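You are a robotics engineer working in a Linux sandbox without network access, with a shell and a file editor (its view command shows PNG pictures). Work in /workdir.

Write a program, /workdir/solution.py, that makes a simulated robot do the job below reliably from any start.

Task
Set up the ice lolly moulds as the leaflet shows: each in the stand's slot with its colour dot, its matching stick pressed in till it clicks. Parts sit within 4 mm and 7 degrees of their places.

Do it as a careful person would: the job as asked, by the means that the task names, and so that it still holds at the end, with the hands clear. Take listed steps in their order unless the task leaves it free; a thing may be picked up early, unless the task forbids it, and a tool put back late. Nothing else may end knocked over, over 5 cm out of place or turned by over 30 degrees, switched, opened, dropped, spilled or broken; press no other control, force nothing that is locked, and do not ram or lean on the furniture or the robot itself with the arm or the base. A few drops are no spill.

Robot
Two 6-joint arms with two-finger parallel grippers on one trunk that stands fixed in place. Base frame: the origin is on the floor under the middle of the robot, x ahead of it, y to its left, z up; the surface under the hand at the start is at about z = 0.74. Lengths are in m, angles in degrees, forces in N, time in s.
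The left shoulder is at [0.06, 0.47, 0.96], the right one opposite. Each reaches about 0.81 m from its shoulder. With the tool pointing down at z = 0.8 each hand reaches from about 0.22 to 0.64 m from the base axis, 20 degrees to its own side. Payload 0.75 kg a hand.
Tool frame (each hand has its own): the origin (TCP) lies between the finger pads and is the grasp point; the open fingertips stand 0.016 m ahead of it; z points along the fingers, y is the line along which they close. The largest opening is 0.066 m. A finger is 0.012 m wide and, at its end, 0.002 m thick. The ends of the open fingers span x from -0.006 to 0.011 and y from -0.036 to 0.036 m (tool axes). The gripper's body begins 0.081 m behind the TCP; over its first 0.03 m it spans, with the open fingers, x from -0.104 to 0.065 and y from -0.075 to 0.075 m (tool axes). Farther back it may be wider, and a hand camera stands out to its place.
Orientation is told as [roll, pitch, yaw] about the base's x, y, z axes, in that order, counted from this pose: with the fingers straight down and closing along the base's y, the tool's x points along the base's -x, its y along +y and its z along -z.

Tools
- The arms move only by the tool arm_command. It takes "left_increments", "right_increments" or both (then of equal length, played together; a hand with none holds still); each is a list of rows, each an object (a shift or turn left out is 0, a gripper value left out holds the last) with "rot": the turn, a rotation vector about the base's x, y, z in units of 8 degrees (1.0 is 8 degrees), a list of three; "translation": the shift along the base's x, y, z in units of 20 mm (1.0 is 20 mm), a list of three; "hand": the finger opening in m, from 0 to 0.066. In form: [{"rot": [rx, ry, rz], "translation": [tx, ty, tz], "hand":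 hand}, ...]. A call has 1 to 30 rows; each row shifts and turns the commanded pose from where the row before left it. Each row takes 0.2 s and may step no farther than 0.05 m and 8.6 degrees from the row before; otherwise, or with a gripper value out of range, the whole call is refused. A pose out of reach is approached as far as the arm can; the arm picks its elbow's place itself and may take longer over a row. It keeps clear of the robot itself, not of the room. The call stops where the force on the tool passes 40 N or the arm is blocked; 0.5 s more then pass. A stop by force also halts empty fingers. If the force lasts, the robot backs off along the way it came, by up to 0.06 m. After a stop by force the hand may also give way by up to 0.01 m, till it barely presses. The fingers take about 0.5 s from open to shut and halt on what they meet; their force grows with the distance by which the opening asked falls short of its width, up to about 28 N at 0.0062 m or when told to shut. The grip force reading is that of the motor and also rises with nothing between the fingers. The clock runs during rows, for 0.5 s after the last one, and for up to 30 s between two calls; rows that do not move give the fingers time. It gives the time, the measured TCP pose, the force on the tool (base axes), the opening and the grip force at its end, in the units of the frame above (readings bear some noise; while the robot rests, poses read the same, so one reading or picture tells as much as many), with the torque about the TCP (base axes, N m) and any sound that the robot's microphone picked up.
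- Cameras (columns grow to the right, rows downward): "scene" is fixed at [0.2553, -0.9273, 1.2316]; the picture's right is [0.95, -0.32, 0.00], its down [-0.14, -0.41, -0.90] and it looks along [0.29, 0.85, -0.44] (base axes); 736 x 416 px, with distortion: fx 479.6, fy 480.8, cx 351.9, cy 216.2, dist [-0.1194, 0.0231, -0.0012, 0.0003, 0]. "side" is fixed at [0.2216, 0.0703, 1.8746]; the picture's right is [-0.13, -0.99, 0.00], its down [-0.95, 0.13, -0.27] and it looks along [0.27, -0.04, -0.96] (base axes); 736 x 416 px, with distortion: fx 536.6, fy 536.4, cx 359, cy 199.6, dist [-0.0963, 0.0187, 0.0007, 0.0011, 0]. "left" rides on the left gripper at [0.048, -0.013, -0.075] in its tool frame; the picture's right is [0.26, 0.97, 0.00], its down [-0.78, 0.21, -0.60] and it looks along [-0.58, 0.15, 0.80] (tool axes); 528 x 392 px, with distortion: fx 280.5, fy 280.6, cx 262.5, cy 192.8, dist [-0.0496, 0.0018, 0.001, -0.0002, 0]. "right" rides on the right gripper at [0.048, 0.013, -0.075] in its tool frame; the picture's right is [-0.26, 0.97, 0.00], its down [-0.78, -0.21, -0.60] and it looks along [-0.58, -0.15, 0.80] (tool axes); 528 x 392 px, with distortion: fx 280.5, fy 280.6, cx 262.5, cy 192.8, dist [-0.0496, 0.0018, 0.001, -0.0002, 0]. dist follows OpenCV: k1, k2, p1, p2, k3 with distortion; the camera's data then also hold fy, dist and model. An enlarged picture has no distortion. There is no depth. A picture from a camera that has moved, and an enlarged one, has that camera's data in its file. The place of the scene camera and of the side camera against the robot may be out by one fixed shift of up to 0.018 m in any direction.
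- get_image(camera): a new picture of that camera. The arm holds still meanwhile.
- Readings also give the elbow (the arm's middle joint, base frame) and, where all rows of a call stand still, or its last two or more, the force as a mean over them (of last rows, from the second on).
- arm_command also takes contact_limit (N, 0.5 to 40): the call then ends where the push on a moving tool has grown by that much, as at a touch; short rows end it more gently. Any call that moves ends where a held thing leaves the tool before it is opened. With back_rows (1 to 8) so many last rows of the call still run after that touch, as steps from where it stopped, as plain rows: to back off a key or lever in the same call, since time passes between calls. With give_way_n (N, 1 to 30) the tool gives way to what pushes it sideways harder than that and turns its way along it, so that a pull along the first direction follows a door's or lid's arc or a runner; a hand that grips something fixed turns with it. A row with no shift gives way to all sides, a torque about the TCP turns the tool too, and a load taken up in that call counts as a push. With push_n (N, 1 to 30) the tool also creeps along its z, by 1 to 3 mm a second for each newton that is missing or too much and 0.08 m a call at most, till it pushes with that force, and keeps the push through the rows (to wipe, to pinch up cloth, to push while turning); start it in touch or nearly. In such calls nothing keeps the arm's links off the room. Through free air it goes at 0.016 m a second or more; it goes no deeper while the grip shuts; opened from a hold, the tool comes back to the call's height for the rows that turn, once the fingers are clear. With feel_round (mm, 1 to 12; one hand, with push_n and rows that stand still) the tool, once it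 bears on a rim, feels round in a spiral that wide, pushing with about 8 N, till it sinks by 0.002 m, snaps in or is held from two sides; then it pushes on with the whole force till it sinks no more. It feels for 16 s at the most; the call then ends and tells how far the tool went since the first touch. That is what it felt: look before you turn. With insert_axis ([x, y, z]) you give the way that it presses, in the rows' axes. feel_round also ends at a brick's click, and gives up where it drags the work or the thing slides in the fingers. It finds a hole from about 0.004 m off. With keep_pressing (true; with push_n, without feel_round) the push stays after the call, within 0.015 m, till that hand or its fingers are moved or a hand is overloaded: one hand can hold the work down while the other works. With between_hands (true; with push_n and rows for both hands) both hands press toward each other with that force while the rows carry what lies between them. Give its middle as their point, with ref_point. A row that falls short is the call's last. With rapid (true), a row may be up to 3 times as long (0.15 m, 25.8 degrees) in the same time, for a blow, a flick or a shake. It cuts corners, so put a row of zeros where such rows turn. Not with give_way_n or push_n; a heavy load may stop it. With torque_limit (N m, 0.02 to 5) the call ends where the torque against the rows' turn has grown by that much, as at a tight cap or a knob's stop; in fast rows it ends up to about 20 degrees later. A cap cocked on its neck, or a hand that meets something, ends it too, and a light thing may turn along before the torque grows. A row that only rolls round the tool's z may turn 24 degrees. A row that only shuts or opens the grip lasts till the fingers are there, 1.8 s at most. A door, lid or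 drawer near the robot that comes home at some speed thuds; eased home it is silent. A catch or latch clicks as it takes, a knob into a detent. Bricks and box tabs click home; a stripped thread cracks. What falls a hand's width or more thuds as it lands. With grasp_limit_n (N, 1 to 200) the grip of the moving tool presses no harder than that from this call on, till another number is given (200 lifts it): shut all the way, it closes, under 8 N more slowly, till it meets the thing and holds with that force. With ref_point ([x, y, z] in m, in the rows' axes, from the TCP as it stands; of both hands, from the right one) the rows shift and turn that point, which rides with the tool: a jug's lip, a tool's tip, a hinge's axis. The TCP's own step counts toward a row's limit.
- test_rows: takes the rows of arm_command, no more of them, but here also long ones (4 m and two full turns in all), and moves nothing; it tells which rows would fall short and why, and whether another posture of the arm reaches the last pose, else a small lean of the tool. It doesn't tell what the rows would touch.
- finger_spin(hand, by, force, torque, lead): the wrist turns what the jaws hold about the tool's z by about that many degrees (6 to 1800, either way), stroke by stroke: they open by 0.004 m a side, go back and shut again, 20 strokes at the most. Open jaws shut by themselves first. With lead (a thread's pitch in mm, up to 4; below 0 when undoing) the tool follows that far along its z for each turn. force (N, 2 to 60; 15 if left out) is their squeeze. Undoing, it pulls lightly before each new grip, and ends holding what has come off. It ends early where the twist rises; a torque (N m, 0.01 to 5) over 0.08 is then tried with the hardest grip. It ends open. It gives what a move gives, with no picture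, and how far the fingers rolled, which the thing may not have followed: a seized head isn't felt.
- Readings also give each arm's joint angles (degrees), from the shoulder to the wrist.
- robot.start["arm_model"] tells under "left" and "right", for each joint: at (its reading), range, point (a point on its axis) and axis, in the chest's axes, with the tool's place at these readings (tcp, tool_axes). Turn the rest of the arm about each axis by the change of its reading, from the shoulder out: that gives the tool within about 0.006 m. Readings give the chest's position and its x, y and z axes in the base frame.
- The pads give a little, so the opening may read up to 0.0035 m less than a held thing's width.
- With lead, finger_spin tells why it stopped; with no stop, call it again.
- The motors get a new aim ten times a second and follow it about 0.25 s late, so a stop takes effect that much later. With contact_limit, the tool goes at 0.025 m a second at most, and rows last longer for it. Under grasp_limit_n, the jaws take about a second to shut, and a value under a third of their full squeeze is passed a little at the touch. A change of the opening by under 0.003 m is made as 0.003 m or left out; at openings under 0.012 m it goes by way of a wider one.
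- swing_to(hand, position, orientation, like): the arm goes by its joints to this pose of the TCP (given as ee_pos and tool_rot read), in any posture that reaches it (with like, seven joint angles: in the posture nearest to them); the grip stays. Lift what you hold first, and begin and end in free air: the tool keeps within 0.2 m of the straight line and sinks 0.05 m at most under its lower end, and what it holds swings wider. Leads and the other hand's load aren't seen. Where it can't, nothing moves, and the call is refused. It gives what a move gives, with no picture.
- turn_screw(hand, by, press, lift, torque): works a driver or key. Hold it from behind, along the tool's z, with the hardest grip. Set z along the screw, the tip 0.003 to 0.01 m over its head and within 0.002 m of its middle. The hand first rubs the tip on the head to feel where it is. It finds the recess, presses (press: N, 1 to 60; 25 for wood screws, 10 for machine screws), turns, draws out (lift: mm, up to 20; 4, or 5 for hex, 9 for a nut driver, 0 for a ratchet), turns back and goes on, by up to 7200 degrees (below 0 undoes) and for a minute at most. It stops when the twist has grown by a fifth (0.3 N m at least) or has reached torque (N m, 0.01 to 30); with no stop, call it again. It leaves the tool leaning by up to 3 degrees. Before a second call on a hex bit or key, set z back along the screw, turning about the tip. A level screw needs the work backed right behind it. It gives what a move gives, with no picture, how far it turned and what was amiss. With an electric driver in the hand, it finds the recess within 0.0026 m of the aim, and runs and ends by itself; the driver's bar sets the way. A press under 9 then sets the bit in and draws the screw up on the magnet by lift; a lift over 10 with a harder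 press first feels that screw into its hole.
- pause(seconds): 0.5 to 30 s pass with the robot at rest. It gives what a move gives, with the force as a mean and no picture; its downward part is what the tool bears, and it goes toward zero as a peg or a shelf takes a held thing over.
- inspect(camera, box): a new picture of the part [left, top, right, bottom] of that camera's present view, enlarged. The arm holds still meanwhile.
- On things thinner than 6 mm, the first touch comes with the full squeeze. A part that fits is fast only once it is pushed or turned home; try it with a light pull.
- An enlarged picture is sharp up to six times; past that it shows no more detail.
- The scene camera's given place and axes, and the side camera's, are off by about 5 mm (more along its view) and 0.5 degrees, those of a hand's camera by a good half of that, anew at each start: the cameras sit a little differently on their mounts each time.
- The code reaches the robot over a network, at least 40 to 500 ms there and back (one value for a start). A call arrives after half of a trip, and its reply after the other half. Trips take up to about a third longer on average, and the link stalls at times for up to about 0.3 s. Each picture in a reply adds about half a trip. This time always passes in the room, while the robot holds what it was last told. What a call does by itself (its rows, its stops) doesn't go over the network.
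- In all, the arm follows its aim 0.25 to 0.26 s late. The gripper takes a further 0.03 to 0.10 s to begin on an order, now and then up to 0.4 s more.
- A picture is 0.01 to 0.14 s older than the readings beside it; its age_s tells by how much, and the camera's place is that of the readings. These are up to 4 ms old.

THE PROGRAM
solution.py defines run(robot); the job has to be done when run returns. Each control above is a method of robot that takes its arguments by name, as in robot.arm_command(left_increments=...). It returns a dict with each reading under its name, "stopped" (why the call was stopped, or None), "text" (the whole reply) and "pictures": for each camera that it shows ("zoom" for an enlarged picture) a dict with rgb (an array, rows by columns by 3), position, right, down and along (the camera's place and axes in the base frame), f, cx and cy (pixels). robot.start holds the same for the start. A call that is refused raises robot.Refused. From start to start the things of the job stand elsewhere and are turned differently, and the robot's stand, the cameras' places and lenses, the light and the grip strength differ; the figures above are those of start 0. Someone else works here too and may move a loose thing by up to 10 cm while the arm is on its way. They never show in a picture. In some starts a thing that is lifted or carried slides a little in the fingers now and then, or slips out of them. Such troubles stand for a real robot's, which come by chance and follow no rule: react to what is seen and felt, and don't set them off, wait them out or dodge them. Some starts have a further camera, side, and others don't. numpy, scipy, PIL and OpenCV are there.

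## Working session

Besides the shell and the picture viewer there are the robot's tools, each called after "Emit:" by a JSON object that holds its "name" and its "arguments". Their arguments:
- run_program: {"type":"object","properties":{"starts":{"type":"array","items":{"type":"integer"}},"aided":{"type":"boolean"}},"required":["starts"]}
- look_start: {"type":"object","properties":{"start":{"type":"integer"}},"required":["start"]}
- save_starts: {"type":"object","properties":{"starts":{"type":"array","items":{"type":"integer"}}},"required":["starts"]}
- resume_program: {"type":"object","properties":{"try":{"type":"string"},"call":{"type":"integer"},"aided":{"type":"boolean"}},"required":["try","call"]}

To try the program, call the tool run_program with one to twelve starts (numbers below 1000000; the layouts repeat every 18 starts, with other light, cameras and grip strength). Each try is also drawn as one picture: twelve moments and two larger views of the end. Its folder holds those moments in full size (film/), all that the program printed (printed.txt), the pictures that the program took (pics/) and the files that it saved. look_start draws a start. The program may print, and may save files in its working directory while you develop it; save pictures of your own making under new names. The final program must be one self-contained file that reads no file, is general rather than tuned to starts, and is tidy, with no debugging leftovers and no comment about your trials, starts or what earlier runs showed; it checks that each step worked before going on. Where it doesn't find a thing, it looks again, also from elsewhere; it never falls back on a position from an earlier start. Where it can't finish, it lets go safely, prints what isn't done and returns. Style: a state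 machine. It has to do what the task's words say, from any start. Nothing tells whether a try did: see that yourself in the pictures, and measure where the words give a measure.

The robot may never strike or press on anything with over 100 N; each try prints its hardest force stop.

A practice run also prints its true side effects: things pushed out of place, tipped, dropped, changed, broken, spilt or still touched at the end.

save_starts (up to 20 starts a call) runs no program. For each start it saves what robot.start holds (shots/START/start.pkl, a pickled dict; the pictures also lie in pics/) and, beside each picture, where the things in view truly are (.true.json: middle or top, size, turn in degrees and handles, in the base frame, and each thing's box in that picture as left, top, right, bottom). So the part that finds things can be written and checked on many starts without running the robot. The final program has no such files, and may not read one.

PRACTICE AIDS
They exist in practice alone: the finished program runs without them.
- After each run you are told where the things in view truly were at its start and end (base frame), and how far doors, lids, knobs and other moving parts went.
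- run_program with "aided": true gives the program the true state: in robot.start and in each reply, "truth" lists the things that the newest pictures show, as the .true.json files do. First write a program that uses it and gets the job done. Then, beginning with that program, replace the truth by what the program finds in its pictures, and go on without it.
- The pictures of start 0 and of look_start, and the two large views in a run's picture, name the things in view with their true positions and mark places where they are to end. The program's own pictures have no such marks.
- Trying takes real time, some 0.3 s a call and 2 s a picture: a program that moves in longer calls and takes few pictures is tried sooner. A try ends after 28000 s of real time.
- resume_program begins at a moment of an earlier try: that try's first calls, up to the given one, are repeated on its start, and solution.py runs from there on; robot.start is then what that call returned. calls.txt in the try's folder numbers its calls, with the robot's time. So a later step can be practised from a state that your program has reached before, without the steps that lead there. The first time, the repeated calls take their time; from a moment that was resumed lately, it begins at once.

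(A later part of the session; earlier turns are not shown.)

Emit:
{"name": "run_program", "arguments": {"starts": [0,10,12,15], "aided": true}}

```text
start 0: the program ran to its end; ended at 60 s after 51 calls; force stops 0; side effects: none; picture: runs/010_start0/film.png
truly, at the start (base frame, m): lolly stand middle [0.493, -0.052, 0.762], turned -91.0 degrees; red lolly mould middle [0.463, 0.357, 0.785], turned -90.0 degrees; orange lolly mould middle [0.474, 0.241, 0.785], turned -135.0 degrees; yellow lolly mould middle [0.549, 0.421, 0.777], turned -172.0 degrees; green lolly mould middle [0.701, 0.262, 0.754], turned 180.0 degrees; blue lolly mould middle [0.29, 0.108, 0.777], turned 174.0 degrees; purple lolly mould middle [0.565, 0.305, 0.785], turned 1.0 degrees; red lolly stick middle [0.398, -0.21, 0.76], turned -54.0 degrees; orange lolly stick middle [0.679, -0.333, 0.759], turned 162.0 degrees; yellow lolly stick middle [0.44, -0.354, 0.768], turned 1.0 degrees; green lolly stick middle [0.681, -0.425, 0.759], turned -148.0 degrees; blue lolly stick middle [0.398, -0.445, 0.759], turned 22.0 degrees; purple lolly stick middle [0.58, -0.202, 0.76], turned 37.0 degrees; square white board middle [0.545, 0.25, 0.744], turned -90.0 degrees; grey drainer middle [0.539, -0.353, 0.771], turned -91.0 degrees
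truly, at the end (base frame, m): lolly stand middle [0.493, -0.052, 0.762], turned -91.0 degrees; red lolly mould middle [0.463, 0.357, 0.785], turned -90.0 degrees; orange lolly mould middle [0.474, 0.241, 0.785], turned -135.0 degrees; yellow lolly mould middle [0.549, 0.421, 0.777], turned -172.0 degrees; green lolly mould middle [0.701, 0.262, 0.754], turned 180.0 degrees; blue lolly mould middle [0.29, 0.108, 0.777], turned 174.0 degrees; purple lolly mould middle [0.565, 0.305, 0.785], turned 1.0 degrees; red lolly stick middle [0.398, -0.21, 0.76], turned -54.0 degrees; orange lolly stick middle [0.679, -0.333, 0.759], turned 162.0 degrees; yellow lolly stick middle [0.44, -0.354, 0.768], turned 1.0 degrees; green lolly stick middle [0.681, -0.425, 0.759], turned -148.0 degrees; blue lolly stick middle [0.398, -0.445, 0.759], turned 22.0 degrees; purple lolly stick middle [0.58, -0.202, 0.76], turned 37.0 degrees; white cake box right front ear middle [0.261, 0.599, 0.741], turned to -0.0 degrees (shut 90.0, open 0.0); white cake box right side middle [0.368, 0.599, 0.741], turned to -0.0 degrees (shut 90.0, open 0.0); white cake box front wall middle [0.263, 0.71, 0.741], turned to -0.0 degrees (shut 90.0, open 0.0)
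truly, parts that move: white cake box right front ear turns from 90 (shut) to 0 (open) degrees: -0 at the start, -0 to -0 on the way, -0 at the end; white cake box right side turns from 90 (shut) to 0 (open) degrees: -0 at the start, -0 to -0 on the way, -0 at the end; white cake box front wall turns from 90 (shut) to 0 (open) degrees: -0 at the start, -0 to -0 on the way, -0 at the end

start 10: the program ran to its end; ended at 65 s after 51 calls; force stops 0; side effects: none; picture: runs/010_start10/film.png
truly, at the start (base frame, m): lolly stand middle [0.46, 0.049, 0.762], turned -87.0 degrees; red lolly mould middle [0.608, 0.522, 0.777], turned 144.0 degrees; orange lolly mould middle [0.469, 0.501, 0.754], turned 143.0 degrees; yellow lolly mould middle [0.346, 0.239, 0.777], turned -17.0 degrees; green lolly mould middle [0.605, 0.358, 0.785], turned -127.0 degrees; blue lolly mould middle [0.379, 0.293, 0.754], turned -38.0 degrees; purple lolly mould middle [0.646, 0.204, 0.777], turned 162.0 degrees; red lolly stick middle [0.44, -0.192, 0.768], turned -72.0 degrees; orange lolly stick middle [0.683, -0.311, 0.76], turned -58.0 degrees; yellow lolly stick middle [0.617, -0.072, 0.76], turned -38.0 degrees; green lolly stick middle [0.387, -0.087, 0.759], turned 36.0 degrees; blue lolly stick middle [0.442, -0.379, 0.759], turned 107.0 degrees; purple lolly stick middle [0.518, -0.393, 0.76], turned 166.0 degrees; grey drainer middle [0.526, -0.247, 0.771], turned -87.0 degrees
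truly, at the end (base frame, m): lolly stand middle [0.46, 0.049, 0.762], turned -87.0 degrees; red lolly mould middle [0.608, 0.522, 0.777], turned 144.0 degrees; orange lolly mould middle [0.469, 0.501, 0.754], turned 143.0 degrees; yellow lolly mould middle [0.346, 0.239, 0.777], turned -17.0 degrees; green lolly mould middle [0.605, 0.358, 0.785], turned -127.0 degrees; blue lolly mould middle [0.379, 0.293, 0.754], turned -38.0 degrees; purple lolly mould middle [0.646, 0.204, 0.777], turned 162.0 degrees; red lolly stick middle [0.44, -0.192, 0.768], turned -72.0 degrees; orange lolly stick middle [0.683, -0.311, 0.76], turned -58.0 degrees; yellow lolly stick middle [0.617, -0.072, 0.76], turned -38.0 degrees; green lolly stick middle [0.387, -0.087, 0.759], turned 36.0 degrees; blue lolly stick middle [0.442, -0.379, 0.759], turned 107.0 degrees; purple lolly stick middle [0.518, -0.393, 0.76], turned 166.0 degrees; folded orange t-shirt middle [0.501, -0.524, 0.771], turned -86.0 degrees; white cake box right front ear middle [0.261, 0.699, 0.741], turned to -0.0 degrees (shut 90.0, open 0.0); folded grey t-shirt middle [0.513, -0.517, 0.75], turned -88.0 degrees
truly, parts that move: white cake box right front ear turns from 90 (shut) to 0 (open) degrees: -0 at the start, -0 to -0 on the way, -0 at the end; white cake box right side turns from 90 (shut) to 0 (open) degrees: -0 at the start, -0 to -0 on the way, -0 at the end

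start 12: the program ran to its end; ended at 60 s after 51 calls; force stops 0; side effects: none; picture: runs/010_start12/film.png
truly, at the start (base frame, m): lolly stand middle [0.551, 0.01, 0.762], turned -90.0 degrees; red lolly mould middle [0.626, 0.394, 0.785], turned 108.0 degrees; orange lolly mould middle [0.429, 0.328, 0.754], turned -6.0 degrees; yellow lolly mould middle [0.533, 0.335, 0.785], turned -87.0 degrees; green lolly mould middle [0.524, 0.273, 0.785], turned -24.0 degrees; blue lolly mould middle [0.751, 0.326, 0.754], turned 170.0 degrees; purple lolly mould middle [0.593, 0.217, 0.785], turned -7.0 degrees; red lolly stick middle [0.457, -0.384, 0.76], turned -175.0 degrees; orange lolly stick middle [0.453, -0.071, 0.76], turned -34.0 degrees; yellow lolly stick middle [0.447, -0.195, 0.76], turned 50.0 degrees; green lolly stick middle [0.704, -0.128, 0.76], turned -170.0 degrees; blue lolly stick middle [0.692, -0.345, 0.768], turned -159.0 degrees; purple lolly stick middle [0.454, -0.285, 0.76], turned 137.0 degrees; grey drainer middle [0.589, -0.3, 0.771], turned -89.0 degrees; square white board middle [0.576, 0.32, 0.744], turned -96.0 degrees
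truly, at the end (base frame, m): lolly stand middle [0.551, 0.01, 0.762], turned -90.0 degrees; red lolly mould middle [0.626, 0.394, 0.785], turned 108.0 degrees; orange lolly mould middle [0.429, 0.328, 0.754], turned -6.0 degrees; yellow lolly mould middle [0.533, 0.335, 0.785], turned -87.0 degrees; green lolly mould middle [0.524, 0.273, 0.785], turned -24.0 degrees; blue lolly mould middle [0.751, 0.326, 0.754], turned 170.0 degrees; purple lolly mould middle [0.593, 0.217, 0.785], turned -7.0 degrees; red lolly stick middle [0.457, -0.384, 0.76], turned -175.0 degrees; orange lolly stick middle [0.453, -0.071, 0.76], turned -34.0 degrees; yellow lolly stick middle [0.447, -0.195, 0.76], turned 50.0 degrees; green lolly stick middle [0.704, -0.128, 0.76], turned -170.0 degrees; blue lolly stick middle [0.692, -0.345, 0.768], turned -159.0 degrees; purple lolly stick middle [0.454, -0.285, 0.76], turned 137.0 degrees; white cake box right front ear middle [0.311, 0.649, 0.741], turned to -0.0 degrees (shut 90.0, open 0.0); white cake box right side middle [0.418, 0.649, 0.741], turned to -0.0 degrees (shut 90.0, open 0.0); white cake box inner wall middle [0.258, 0.76, 0.741], turned to -0.0 degrees (shut 90.0, open 0.0)
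truly, parts that move: white cake box right front ear turns from 90 (shut) to 0 (open) degrees: -0 at the start, -0 to -0 on the way, -0 at the end; white cake box right side turns from 90 (shut) to 0 (open) degrees: -0 at the start, -0 to -0 on the way, -0 at the end; white cake box inner wall turns from 90 (shut) to 0 (open) degrees: -0 at the start, -0 to -0 on the way, -0 at the end

start 15: the program ran to its end; ended at 72 s after 51 calls; force stops 0; side effects: none; picture: runs/010_start15/film.png
truly, at the start (base frame, m): lolly stand middle [0.478, 0.106, 0.762], turned -92.0 degrees; red lolly mould middle [0.403, 0.495, 0.777], turned -49.0 degrees; orange lolly mould middle [0.615, 0.474, 0.785], turned -176.0 degrees; yellow lolly mould middle [0.357, 0.323, 0.777], turned -139.0 degrees; green lolly mould middle [0.734, 0.552, 0.777], turned -133.0 degrees; blue lolly mould middle [0.476, 0.323, 0.785], turned 100.0 degrees; purple lolly mould middle [0.534, 0.502, 0.785], turned -160.0 degrees; red lolly stick middle [0.392, -0.176, 0.76], turned 95.0 degrees; orange lolly stick middle [0.673, -0.303, 0.759], turned -156.0 degrees; yellow lolly stick middle [0.413, -0.314, 0.76], turned 96.0 degrees; green lolly stick middle [0.68, -0.182, 0.76], turned -8.0 degrees; blue lolly stick middle [0.612, 0.124, 0.76], turned 37.0 degrees; purple lolly stick middle [0.523, -0.351, 0.77], turned -177.0 degrees; grey drainer middle [0.537, -0.201, 0.771], turned -93.0 degrees
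truly, at the end (base frame, m): lolly stand middle [0.478, 0.106, 0.762], turned -92.0 degrees; red lolly mould middle [0.403, 0.495, 0.777], turned -49.0 degrees; orange lolly mould middle [0.615, 0.474, 0.785], turned -176.0 degrees; yellow lolly mould middle [0.357, 0.323, 0.777], turned -139.0 degrees; green lolly mould middle [0.734, 0.552, 0.777], turned -133.0 degrees; blue lolly mould middle [0.476, 0.323, 0.785], turned 100.0 degrees; purple lolly mould middle [0.534, 0.502, 0.785], turned -160.0 degrees; red lolly stick middle [0.392, -0.176, 0.76], turned 95.0 degrees; orange lolly stick middle [0.673, -0.303, 0.759], turned -156.0 degrees; yellow lolly stick middle [0.413, -0.314, 0.76], turned 96.0 degrees; green lolly stick middle [0.68, -0.182, 0.76], turned -8.0 degrees; blue lolly stick middle [0.612, 0.124, 0.76], turned 37.0 degrees; purple lolly stick middle [0.523, -0.351, 0.77], turned -177.0 degrees; folded orange t-shirt middle [0.505, -0.475, 0.771], turned -89.0 degrees; folded grey t-shirt middle [0.515, -0.471, 0.75], turned -91.0 degrees; white cake box right front ear middle [0.261, 0.749, 0.741], turned to -0.0 degrees (shut 90.0, open 0.0)
truly, parts that move: white cake box right front ear turns from 90 (shut) to 0 (open) degrees: -0 at the start, -0 to -0 on the way, -0 at the end
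```

```bash
cd /workdir; ls; cat src/kin.py; cat src/cam.py
```

```text
__pycache__
exp1.py
exp2.py
exp3.py
exp4.py
exp5.py
exp6.py
exp_head.py
mont.py
pics
runs
shots
show.py
solution.py
src
start0
t1.py
t2.py
t3.py
t4.py
t5.py
tile.py
import numpy as np
from scipy.spatial.transform import Rotation as Rot
RAD=np.pi/180
def rx(a): c,s=np.cos(a),np.sin(a); return np.array([[1,0,0],[0,c,-s],[0,s,c]])
def ry(a): c,s=np.cos(a),np.sin(a); return np.array([[c,0,s],[0,1,0],[-s,0,c]])
def rz(a): c,s=np.cos(a),np.sin(a); return np.array([[c,-s,0],[s,c,0],[0,0,1]])
def pose(R=None,p=(0,0,0)):
    T=np.eye(4); T[:3,3]=p
    if R is not None: T[:3,:3]=R
    return T
def inv(T): return pose(T[:3,:3].T,-T[:3,:3].T@T[:3,3])
DOWN=np.diag([-1.,1,-1])
R0=np.array([[0,0,1.],[0,1,0],[-1,0,0]])
def tool_R(rpy): return Rot.from_euler('xyz',rpy,degrees=True).as_matrix()@DOWN
def tool_rpy(R): return Rot.from_matrix(R@DOWN).as_euler('xyz',degrees=True)
def rotvec(R): return Rot.from_matrix(R).as_rotvec()
def expm(v): return Rot.from_rotvec(v).as_matrix()
SIGN={'left':-1,'right':1}
L1=np.hypot(.3,.06); A1=np.arctan2(.06,.3); L2=.3; L3=.1997
LO=np.array([-175,-104,2,-175,-105,-175.]); HI=np.array([175,70,178,175,126,175.])
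def shoulder(h): return np.array([.06,-.47*SIGN[h],.96])
def fk(h,q):
    s=SIGN[h]; q=np.asarray(q)*RAD
    Ra=rz(s*q[0]); e=shoulder(h)+Ra@ry(q[1]+A1)@[0,0,L1]
    Rb=Ra@ry(q[1]+q[2]-np.pi/2); w=e+Rb[:,0]*L2
    R=Rb@rx(s*q[3])@ry(q[4])@rx(s*q[5])@R0
    return pose(R,w+L3*R[:,2])
def ik(h,T):
    s=SIGN[h]; w=T[:3,3]-L3*T[:3,2]-shoulder(h)
    d=np.linalg.norm(w)
    if d>L1+L2-1e-4: return []
    a=np.arctan2(w[1],w[0]); el=np.arctan2(w[2],np.hypot(w[0],w[1]))
    b=np.arccos((L1**2+d*d-L2**2)/(2*L1*d)); c=np.arccos((L2**2+d*d-L1**2)/(2*L2*d))
    q2=np.pi/2-el-b-A1; pitch=c-el
    M=(rz(a)@ry(pitch)).T@T[:3,:3]@R0.T
    out=[]
    for f in (1,-1):
        q5=f*np.arccos(np.clip(M[0,0],-1,1))
        q4=np.arctan2(f*M[1,0],-f*M[2,0]); q6=np.arctan2(f*M[0,1],f*M[0,2])
        q=np.array([s*a,q2,pitch+np.pi/2-q2,s*q4,q5,s*q6])/RAD
        if (q>LO).all() and (q<HI).all(): out.append(q)
    return out
def q6(q7): return np.array(q7)[[0,1,3,4,5,6]]
def q7(q): return [float(v) for v in (q[0],q[1],0,q[2],q[3],q[4],q[5])]
def read_T(r,h): return pose(tool_R(r[h+'_tool_rot']),r[h+'_ee_pos'])
def aim(azim,tilt,roll=0):
    """tool leaning by tilt toward azim; roll 0: camera on the under side"""
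    return rz(azim*RAD)@ry(-tilt*RAD)@DOWN@rz(roll*RAD)
def frames(h,q):
    s=SIGN[h]; q=np.asarray(q)*RAD; o=shoulder(h)
    Ra=rz(s*q[0]); e=o+Ra@ry(q[1]+A1)@[0,0,L1]
    Rb=Ra@ry(q[1]+q[2]-np.pi/2); w=e+Rb[:,0]*L2; Rc=Rb@rx(s*q[3]); R=Rc@ry(q[4])@rx(s*q[5])@R0
    return [o,o,e,w,w,w],[s*Ra[:,2],Ra[:,1],Ra[:,1],s*Rb[:,0],Rc[:,1],s*R[:,2]],R
def load(h,q):
    P,A,R=frames(h,q); g=np.array([0,0,-9.81])
    ms=[(.8,1,.3*P[1]+.7*P[2]),(.6,2,.45*P[2]+.55*P[3]),(.9,5,P[3]+R@[-.008,0,.09])]
    return np.array([sum(np.cross(c-P[j],m*g)@A[j] for m,k,c in ms if k>=j) for j in range(6)])
def band(h,q):
    G=load(h,q)
    return np.array([0,-.2,-.3,0,0,0])-G*[0,.162,0,.5,.4,0], np.array([.17,.5,.5,.18,.24,.22])+abs(G)*[0,.096,0,.3,0,0]
def near(h,T,q): 
    s=ik(h,T); return min(s,key=lambda a:np.abs(a-q).max()) if s else None
import numpy as np, cv2
from kin import *
class View:
    def __init__(s,p):
        s.rgb=p['rgb']; s.f=p['f']; s.fy=p.get('fy',p['f']); s.cx=p['cx']; s.cy=p['cy']
        s.dist=np.array(p.get('dist',np.zeros(5)),float)
        u,_,vt=np.linalg.svd(np.array([p['right'],p['down'],p['along']]).T)
        s.T=pose(u@vt,p['position']); s.K=np.array([[s.f,0,s.cx],[0,s.fy,s.cy],[0,0,1]])
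    def px(s,Pc):
        x=Pc[...,0]/Pc[...,2]; y=Pc[...,1]/Pc[...,2]; r=x*x+y*y; k1,k2,p1,p2,k3=s.dist
        g=1+r*(k1+r*(k2+r*k3))
        return np.stack([s.f*(x*g+2*p1*x*y+p2*(r+2*x*x))+s.cx,s.fy*(y*g+p1*(r+2*y*y)+2*p2*x*y)+s.cy],-1)
    def project(s,P,T=None):
        T=s.T if T is None else T
        return s.px((np.asarray(P,float)-T[:3,3])@T[:3,:3])
    def rays(s,uv):
        n=cv2.undistortPoints(np.asarray(uv,float).reshape(-1,1,2),s.K,s.dist).reshape(-1,2)
        return np.c_[n,np.ones(len(n))]
    def onplane(s,uv,z):
        d=s.rays(uv)@s.T[:3,:3].T
        return s.T[:3,3]+d*((z-s.T[2,3])/d[:,2:])
    def rectify(s,T,xs,ys):
        X,Y=np.meshgrid(xs,ys); P=np.stack([X,Y,0*X],-1)@T[:3,:3].T+T[:3,3]
        uv=s.project(P).astype(np.float32)
        return cv2.remap(s.rgb,uv[...,0],uv[...,1],cv2.INTER_CUBIC)
def pics(log,name=None):
    return [(i,n,k,p) for i,(n,k,r) in enumerate(log) for c,p in r.get('pictures',{}).items() if name in (None,c)]
```

```bash
cd /workdir; cat exp_head.py; cat exp6.py; cat src/standfit0.py; cat t2.py
```

```text
import pickle,time,os
LOG=[]
class Rec:
    def __init__(s,robot): s.r=robot; s.start=robot.start; s.Refused=robot.Refused; s.last=robot.start; LOG.append(('start',{},robot.start))
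    def __getattr__(s,n):
        f=getattr(s.r,n)
        def g(**k):
            r=f(**k); LOG.append((n,k,r))
            if 'left_ee_pos' in r: s.last=r
            return r
        return g
def dump(): pickle.dump(LOG,open('log.pkl','wb'))
def brief(r,h):
    extra=[l for l in r['text'].split('\n') if not any(l.startswith(p) for p in ('left_','right_','chest','t:','left joints','right joints'))]
    return f"t={r['t']} {r[h+'_ee_pos']} {r[h+'_tool_rot']} F={r[h+'_contact_force']} o={r[h+'_opening']} g={r[h+'_finger_force']} q={q6(r[h+'_joint angles']).tolist()} {r['stopped']} {extra}"
def swing(R,h,T,flip=0):
    qs=ik(h,T)
    return R.swing_to(hand=h,position=T[:3,3].tolist(),orientation=tool_rpy(T[:3,:3]).tolist(),like=q7(qs[flip]))
def rows(dp,dr=(0,0,0),n=None,**k):
    dp=np.array(dp,float); dr=np.array(dr,float)
    n=n or int(max(1,np.ceil(np.linalg.norm(dp)/.02),np.ceil(np.linalg.norm(dr)/8)))
    return [dict(translation=(dp/n/.02).tolist(),rot=(dr/n/8).tolist(),**k)]*n
class Arm0:
    def __init__(s,R,h): s.R=R; s.h=h; s.cmd=None
    def T(s): return read_T(s.R.last,s.h)
    def swing(s,T):
        r=swing(s.R,s.h,T); s.cmd=T.copy(); return r
    def to(s,T,n=None,hand=None,**k):
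        rr=rows(T[:3,3]-s.cmd[:3,3],rotvec(T[:3,:3]@s.cmd[:3,:3].T)/RAD,n,**({} if hand is None else {'hand':hand}))
        r=s.R.arm_command(**{s.h+'_increments':rr},**k); s.cmd=T.copy(); return r
    def settle(s,T,n=3):
        s.to(T)
        for i in range(n):
            M=s.T(); r=s.to(pose(T[:3,:3]@M[:3,:3].T@s.cmd[:3,:3],s.cmd[:3,3]+T[:3,3]-M[:3,3]))
        return r
    def grip(s,o,**k): return s.to(s.cmd,1,o,**k)
def tr(r,name):
    return [(t['centre'],t['yaw'],t['tilt']) for t in r['truth'] if t['name']==name]
def go(A,T,still=2,step=.01):
    h=A.h; q=near(h,A.T(),q6(A.R.last[h+'_joint angles'])); M=A.T(); qc=near(h,A.cmd,q)
    n=int(max(1,np.ceil(np.linalg.norm(T[:3,3]-M[:3,3])/step))); rv=rotvec(T[:3,:3]@M[:3,:3].T); rr=[]
    for i in range(1,n+1):
        qi=near(h,pose(expm(rv*i/n)@M[:3,:3],M[:3,3]+(T[:3,3]-M[:3,3])*i/n),q)
        c,w=band(h,qi); d=np.clip((qi-q)*n/.12,-1,1); qc=qi+c+w*d; q=qi
        C=fk(h,qc); rr+=rows(C[:3,3]-A.cmd[:3,3],rotvec(C[:3,:3]@A.cmd[:3,:3].T)/RAD,1); A.cmd=C
    return A.R.arm_command(**{h+'_increments':rr+[{}]*still})
def run(robot):
    R=Rec(robot); rng=np.random.default_rng(int(robot.start['left_ee_pos'][0]*1e4))
    st=[t for t in robot.start['truth'] if t['name']=='lolly stand'][0]; S=pose(rz(st['yaw']*RAD),st['centre'])
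    park=lambda h: swing(R,h,pose(aim(0,0),[.25,shoulder(h)[1],1.05]))
    park('right')
    try:
        for h in ('left','right'):
            s=-SIGN[h]
            for x,y,z,tilt in ((.30,.27,1.10,-8),(.42,.27,1.10,2),(.52,.30,1.08,14)):
                T=pose(rz(-s*0*RAD)@ry(-tilt*RAD)@DOWN@rz(-s*15*RAD),[x,s*y+.03,z])
                swing(R,h,T); R.get_image(camera=h)
            for k in range(9):
                for tries in range(20000):
                    az=-s*rng.uniform(-10,80); tilt=rng.uniform(5,60); roll=rng.choice([0,0,160,-160,90,-90])+rng.uniform(-15,15)
                    Rm=aim(az,tilt,roll); tgt=S[:3,3]+S[:3,0]*rng.uniform(-.1,.1)+[0,0,.02]
                    d=Rm@np.array([-.25,0,1.]); cam=tgt-d*rng.uniform(.17,.3); T=pose(Rm,cam-Rm@[.048,0,-.075]); q=ik(h,T)
                    low=min((T@np.r_[p,1])[2] for p in ([.067,0,-.075],[-.11,0,-.1],[0,.075,-.073],[0,-.075,-.073],[0,0,.02]))
                    if q and abs(q[0][4])>18 and q[0][2]>35 and abs(q[0][5])<165 and abs(q[0][3])<130 and low>.885 and abs((Rm[:,1]@S[:3,0]))>.5: break
                try:
                    swing(R,h,T); R.get_image(camera=h)
                except robot.Refused as e: print('refused',e)
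            park(h)
    finally: dump()
from cam import *
from scipy.optimize import least_squares
from scipy.ndimage import map_coordinates
HUE=dict(green=115,red=0,blue=217,yellow=48,purple=275,orange=22)
XS=(np.arange(6)-2.5)*.052
def ring(a,b,z,e,n=48):
    t=np.arange(n)*2*np.pi/n; c,s=np.cos(t),np.sin(t)
    r=(abs(c)**e+abs(s)**e)**(-1/e)
    return np.c_[a*r*c,b*r*s,np.full(n,z)]
def blobs(v):
    hsv=cv2.cvtColor(v.rgb.astype(np.float32)/255,cv2.COLOR_RGB2HSV); out=[]
    for k,(c,h) in enumerate(HUE.items()):
        dh=abs((hsv[...,0]-h+180)%360-180); wd={'red':13,'orange':11,'yellow':12}.get(c,35)
        m=(dh<wd)&(hsv[...,1]>.38)&(hsv[...,2]>.15)
        n,l,st,cen=cv2.connectedComponentsWithStats(m.astype(np.uint8))
        for i in range(1,n):
            if 12<st[i,4]<3000:
                b=(l==i).astype(np.uint8); rr=cv2.dilate(b,np.ones((9,9)))>cv2.dilate(b,np.ones((5,5)))
                if np.median(hsv[rr][:,1])<.22: out.append((k,cen[i]))
    return out
def fit_stand(v,Ts,show=None):
    """returns true camera pose for stand (top plate frame) at Ts"""
    D=np.c_[XS,np.full(6,-.0323),np.zeros(6)]@Ts[:3,:3].T+Ts[:3,3]
    pr=v.project(D); B=blobs(v); pairs=[]
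    for k in range(6):
        c=[b[1] for b in B if b[0]==k and np.linalg.norm(b[1]-pr[k])<v.f*.18]
        if c: pairs.append((k,min(c,key=lambda b:np.linalg.norm(b-pr[k]))))
    if len(pairs)<3: return None
    I=[p[0] for p in pairs]; U=np.array([p[1] for p in pairs])
    mk=lambda x:pose(expm(x[3:]*RAD)@v.T[:3,:3],v.T[:3,3]+x[:3]/1e3)
    pri=np.array([.1,.1,.1,.3,.3,.3])
    x=least_squares(lambda x:np.r_[(v.project(D[I],mk(x))-U).ravel()*3,x*pri],np.zeros(6),loss='soft_l1').x
    g=cv2.GaussianBlur(v.rgb[...,2].astype(np.float32),(0,0),.7)
    dark=cv2.dilate((v.rgb.max(2)<75).astype(np.uint8),np.ones((7,7)))
    for L in (10,6,4,3,2):
        T=mk(x); c=(T[:3,3]-Ts[:3,3])@Ts[:3,:3]; P=[];N=[]
        for xs in XS:
            r=ring(.01495,.0229,0,5,32); n=np.roll(r,-1,0)-np.roll(r,1,0); n=np.c_[n[:,1],-n[:,0],n[:,2]]; n/=np.linalg.norm(n,axis=1)[:,None]; r=r+[xs,0,0]
            w=((c-r)*n).sum(1)/np.linalg.norm(c-r,axis=1)>.03; P.append(r[w]); N.append(-n[w])
        for n,a,b in (([0,1,0],[-.16,.042],[.16,.042]),([0,-1,0],[-.16,-.042],[.16,-.042]),([1,0,0],[.164,-.04],[.164,.04]),([-1,0,0],[-.164,-.04],[-.164,.04])):
            r=np.c_[np.linspace(a,b,60 if n[1] else 16),np.zeros(60 if n[1] else 16)]
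            if (c-r[0])@n>0: r[:,2]=-.044
            P.append(r); N.append(np.tile(n,(len(r),1)))
        P=np.vstack(P)@Ts[:3,:3].T+Ts[:3,3]; N=np.vstack(N)@Ts[:3,:3].T
        uv=v.project(P,T); tg=v.project(P+1e-4*np.cross([0,0,1],N),T)-uv; n=np.c_[tg[:,1],-tg[:,0]]; n/=np.linalg.norm(n,axis=1)[:,None]
        n*=np.sign(((v.project(P+1e-4*N,T)-uv)*n).sum(1))[:,None]
        t=np.arange(-L,L+.01,.2); Q=uv[:,None]+t[None,:,None]*n[:,None]
        pf=map_coordinates(g,[Q[...,1],Q[...,0]],order=3,mode='nearest'); d=-np.gradient(pf,axis=1)*5; j=d.argmax(1)
        ok=(d.max(1)>5)&(j>0)&(j<len(t)-1)&(uv>4).all(1)&(uv<np.array(g.shape[::-1])-5).all(1)&(map_coordinates(dark,[uv[:,1],uv[:,0]],order=0)==0)&((P-T[:3,3])@T[:3,2]>.03)
        E=(uv+t[j,None]*n)[ok]; P=P[ok]; n=n[ok]
        s=least_squares(lambda x:np.r_[(v.project(D[I],mk(x))-U).ravel()*3,((v.project(P,mk(x))-E)*n).sum(1),x*pri*.3],x,loss='cauchy',f_scale=L/4); x=s.x
    if show is not None:
        im=v.rgb.copy()
        for q in np.r_[v.project(P,mk(x)),v.project(D,mk(x))]: cv2.circle(im,tuple(int(round(a)) for a in q),1,(255,0,255),-1)
        show.append(im)
    return mk(x),np.median(abs(s.fun)),len(I),len(P)
import sys; sys.path.insert(0,'src')
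from cam import *
import json
from PIL import Image
from scipy.optimize import least_squares
from scipy.ndimage import map_coordinates
def load(n):
    p=json.load(open(f'runs/002_start0/pics/{n}.json')); p['rgb']=np.array(Image.open(f'runs/002_start0/pics/{n}.png').convert('RGB')); return View(p)
def ring(a,b,z,e,n=48):
    t=np.arange(n)*2*np.pi/n; c,s=np.cos(t),np.sin(t)
    r=(abs(c)**e+abs(s)**e)**(-1/e)
    return np.c_[a*r*c,b*r*s,np.full(n,z)]
def tab(t,w,z0,z1,r,bev):
    sg=np.sign(z1-z0); out=[]
    for tt,d in ((t,bev),(t-bev,0)):
        a=np.linspace(0,np.pi/2,7)
        y=np.r_[w-d,w-r+(r-d)*np.cos(a)]; z=np.r_[z0,z1-sg*r+sg*(r-d)*np.sin(a)]
        for sx in (1,-1):
            for sy in (1,-1): out.append(np.c_[np.full(len(y),sx*tt),sy*y,z])
    return np.vstack(out)
def stick(p):
    fa,fb,f0,f1,e,pa,pb,p1,qa,qb,q1,ht,hw,hr,hb,bt,bw,br=p
    return [np.vstack([ring(fa,fb,f0,e),ring(fa,fb,f1,e)])/1e3,np.vstack([ring(pa,pb,f0,e),ring(pa,pb,p1,e),ring(qa,qb,q1,e)])/1e3,tab(ht,hw,f1,47,hr,hb)/1e3,tab(bt,bw,q1,-47,br,.5)/1e3]
def mould(p):
    a,b,c,d,e,e2=p
    return [np.vstack([ring(a,b,37.5,e),ring(c,d,-36.5,e2),ring(c-1,d-1,-37.5,e2)])/1e3]
def outline(v,T,prims,step=3):
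    H=[];out=[]
    for P in prims:
        uv=v.project(P@T[:3,:3].T+T[:3,3]); i=cv2.convexHull(uv.astype(np.float32),returnPoints=False)[:,0]; H.append((i,uv[i]))
    for k,(i,uv) in enumerate(H):
        L=np.linalg.norm(np.roll(uv,-1,0)-uv,axis=1); c=np.r_[0,np.cumsum(L)]; s=np.arange(0,c[-1],step); j=np.searchsorted(c,s,'right')-1; w=(s-c[j])/L[j]; j2=(j+1)%len(i)
        q=uv[j]*(1-w[:,None])+uv[j2]*w[:,None]; d=(uv[j2]-uv[j])/L[j,None]; n=np.c_[d[:,1],-d[:,0]]
        for m in range(len(s)):
            if all(cv2.pointPolygonTest(H[o][1].astype(np.float32),tuple(q[m]),True)<-2 for o in range(len(H)) if o!=k): out.append((k,i[j[m]],i[j2[m]],w[m],*q[m],*n[m]))
    return np.array(out)
HUE=dict(red=0,orange=22,yellow=48,green=115,blue=217,purple=275)
def obj(v,c):
    hsv=cv2.cvtColor(v.rgb.astype(np.float32)/255,cv2.COLOR_RGB2HSV)
    dh=abs((hsv[...,0]-HUE[c]+180)%360-180); wd,s0={'red':(14,.5),'orange':(12,.72),'yellow':(12,.7)}.get(c,(35,.35))
    return np.clip((wd-dh)/6+.5,0,1)*np.clip((hsv[...,1]-s0)/.2+.5,0,1)
def search(o,S,L):
    t=np.arange(-L-3,L+3.01,.5); Q=S[:,None,4:6]+t[None,:,None]*S[:,None,6:8]
    pr=map_coordinates(o,[Q[...,1],Q[...,0]],order=1,mode='nearest'); c=np.cumsum(pr,1)
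    r=(2*c[:,6:-6]-c[:,:-12]-c[:,12:])/6; tt=t[6:-6]+.25
    j=np.argmax(r*np.exp(-.3*(tt/L)**2),1); return tt[j],r[np.arange(len(j)),j]>.5
def fitall(items,model,p0,free):
    p=np.array(p0,float); Ts=[it[2].copy() for it in items]; O=[obj(it[0],it[1]) for it in items]
    for n,L in enumerate([60,60,50,40,30,20,15,10,10,8,8,6,6,5,5,5]):
        D=[]
        for (v,c,_),T,o in zip(items,Ts,O):
            S=outline(v,T,model(p)); t,ok=search(o,S,L); S=S[ok]; D.append((S,S[:,4:6]+t[ok,None]*S[:,6:8]))
        fr=free if n>6 else []
        def unpack(x):
            pp=p.copy(); pp[fr]+=x[:len(fr)]; x=x[len(fr):].reshape(-1,6)
            return pp,[pose(expm(d[3:]*RAD)@T[:3,:3],T[:3,3]+d[:3]/1e3) for d,T in zip(x,Ts)]
        def res(x):
            pp,TT=unpack(x); M=model(pp); off=np.r_[0,np.cumsum([len(m) for m in M])]; V=np.vstack(M); out=[(pp-p0)*.5]
            for (v,c,T0),T,(S,E) in zip(items,TT,D):
                k=off[S[:,0].astype(int)]; P=V[k+S[:,1].astype(int)]*(1-S[:,3:4])+V[k+S[:,2].astype(int)]*S[:,3:4]
                out+=[((v.project(P@T[:3,:3].T+T[:3,3])-E)*S[:,6:8]).sum(1),[(T[:3,3]-T0[:3,3])@v.T[:3,2]*300],rotvec(T[:3,:3]@T0[:3,:3].T)/RAD*.5]
            return np.concatenate(out)
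        s=least_squares(res,np.zeros(len(fr)+6*len(items)),loss='cauchy',f_scale=max(.7,L/5),max_nfev=8); p,Ts=unpack(s.x)
    print(p.round(2),np.median(abs(s.fun)))
    ims=[]
    for (v,c,T0),T in zip(items,Ts):
        print(c,(1e3*(T[:3,3]-T0[:3,3])).round(1),np.arccos(T[2,2])/RAD,(rotvec(T[:3,:3]@T0[:3,:3].T)/RAD).round(1))
        im=v.rgb.copy(); S=outline(v,T,model(p))
        for q in S[:,4:6]: cv2.circle(im,tuple(int(round(a)) for a in q),0,(255,255,255),-1)
        c=S[:,4:6].mean(0); ims.append(cv2.getRectSubPix(im,(380,330),tuple(c)))
    return ims
off=np.array([0,0,0.])
def P(c,yaw,tilt): return pose(rz(yaw*RAD)@ry(tilt*RAD),np.array(c)+off)
A=fitall([(load('003_zoom'),'blue',P([.398,-.445,.759],22,97)),(load('005_zoom'),'red',P([.398,-.21,.76],-54,109)),(load('006_zoom'),'green',P([.681,-.425,.759],-148,97)),(load('004_zoom'),'yellow',P([.44,-.354,.768],1,109))],
  stick,[18,26,9,12,4,13.5,21.5,4,11.5,19.5,0,6,11,10,1.5,2.3,5,4.5],list(range(18)))
v=load('007_zoom')
B=fitall([(v,'purple',P([.565,.305,.785],1,0)),(v,'orange',P([.474,.241,.785],-135,0)),(v,'yellow',P([.549,.421,.777],-172,0)),(v,'red',P([.463,.357,.785],-90,0))],mould,[15.5,23.5,11.5,18.5,4,4],[2,3,4,5])
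Image.fromarray(np.vstack([np.hstack(A),np.hstack(B)])).save('pics/a.png')
```

View /workdir/start0/pics/000_side.png

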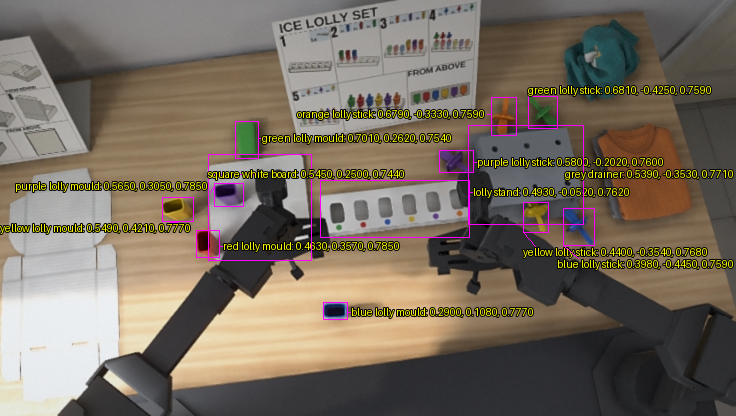

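View /workdir/start0/pics/000_scene.png

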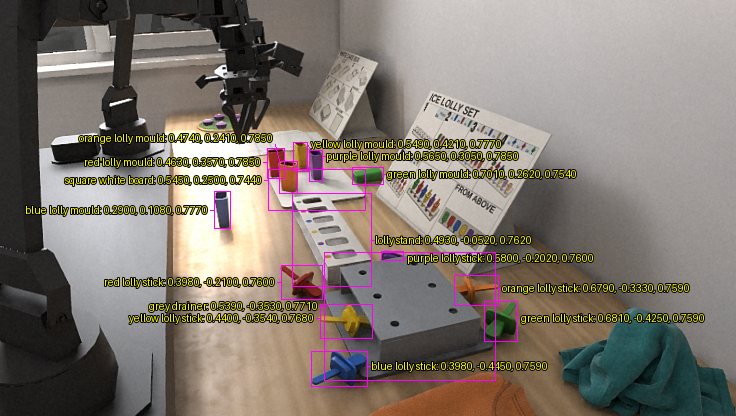

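```bash
cd /workdir; ls runs/010_start0/pics | head -40; cat t3.py; cat tile.py; python tile.py pics/a.png 3 1 $(ls runs/010_start0/pics/*_left.png | sed -n 2,4p) $(ls runs/010_start0/pics/*_right.png | sed -n 2,4p)
```

```text
000_left.json
000_left.png
000_right.json
000_right.png
000_scene.json
000_scene.png
000_side.json
000_side.png
003_left.json
003_left.png
005_left.json
005_left.png
008_left.json
008_left.png
010_left.json
010_left.png
012_left.json
012_left.png
015_left.json
015_left.png
017_left.json
017_left.png
020_left.json
020_left.png
022_left.json
022_left.png
024_left.json
024_left.png
027_left.json
027_left.png
029_left.json
029_left.png
033_right.json
033_right.png
035_right.json
035_right.png
037_right.json
037_right.png
040_right.json
040_right.png
import sys; sys.path.insert(0,'src')
from standfit0 import *
import pickle
from PIL import Image
np.set_printoptions(suppress=True,precision=1,linewidth=200)
log=pickle.load(open('runs/004_start0/log.pkl','rb'))
Ts=pose(rz(-91*RAD),[.493,-.052,.784]); show=[]
for i,n,k,p in pics(log,'right'):
    r=log[max(0,i-1)][2]; v=View(p); o=fit_stand(v,Ts,show)
    if o is None: print(i,None); continue
    Tt=read_T(r,'right'); M=inv(Tt)@v.T; True_=o[0]@inv(M)
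    print(i,q6(r['right_joint angles']),'cam',1e3*(o[0][:3,3]-v.T[:3,3]),'tcp',1e3*(True_[:3,3]-Tt[:3,3]),'rot world',rotvec(True_[:3,:3]@Tt[:3,:3].T)/RAD,'rot tool',rotvec(Tt[:3,:3].T@True_[:3,:3])/RAD,round(o[1],2),o[2:], 'dq',min((q-q6(r['right_joint angles']) for q in ik('right',True_)),key=np.linalg.norm))
print(np.array2string(M,precision=4))
while len(show)%4: show.append(0*show[0])
Image.fromarray(np.vstack([np.hstack(show[i:i+4]) for i in range(0,len(show),4)])).resize((1400,260*len(show)//4)).save('pics/a.png')
import sys,numpy as np
from PIL import Image
out=sys.argv[1]; cols=int(sys.argv[2]); sc=float(sys.argv[3])
ims=[Image.open(f).convert('RGB') for f in sys.argv[4:]]
ims=[i.resize((int(i.width*sc),int(i.height*sc)),Image.LANCZOS) for i in ims]
w=max(i.width for i in ims); h=max(i.height for i in ims)
rows=(len(ims)+cols-1)//cols
M=Image.new('RGB',(w*cols,h*rows))
for k,i in enumerate(ims): M.paste(i,((k%cols)*w,(k//cols)*h))
M.save(out)
```

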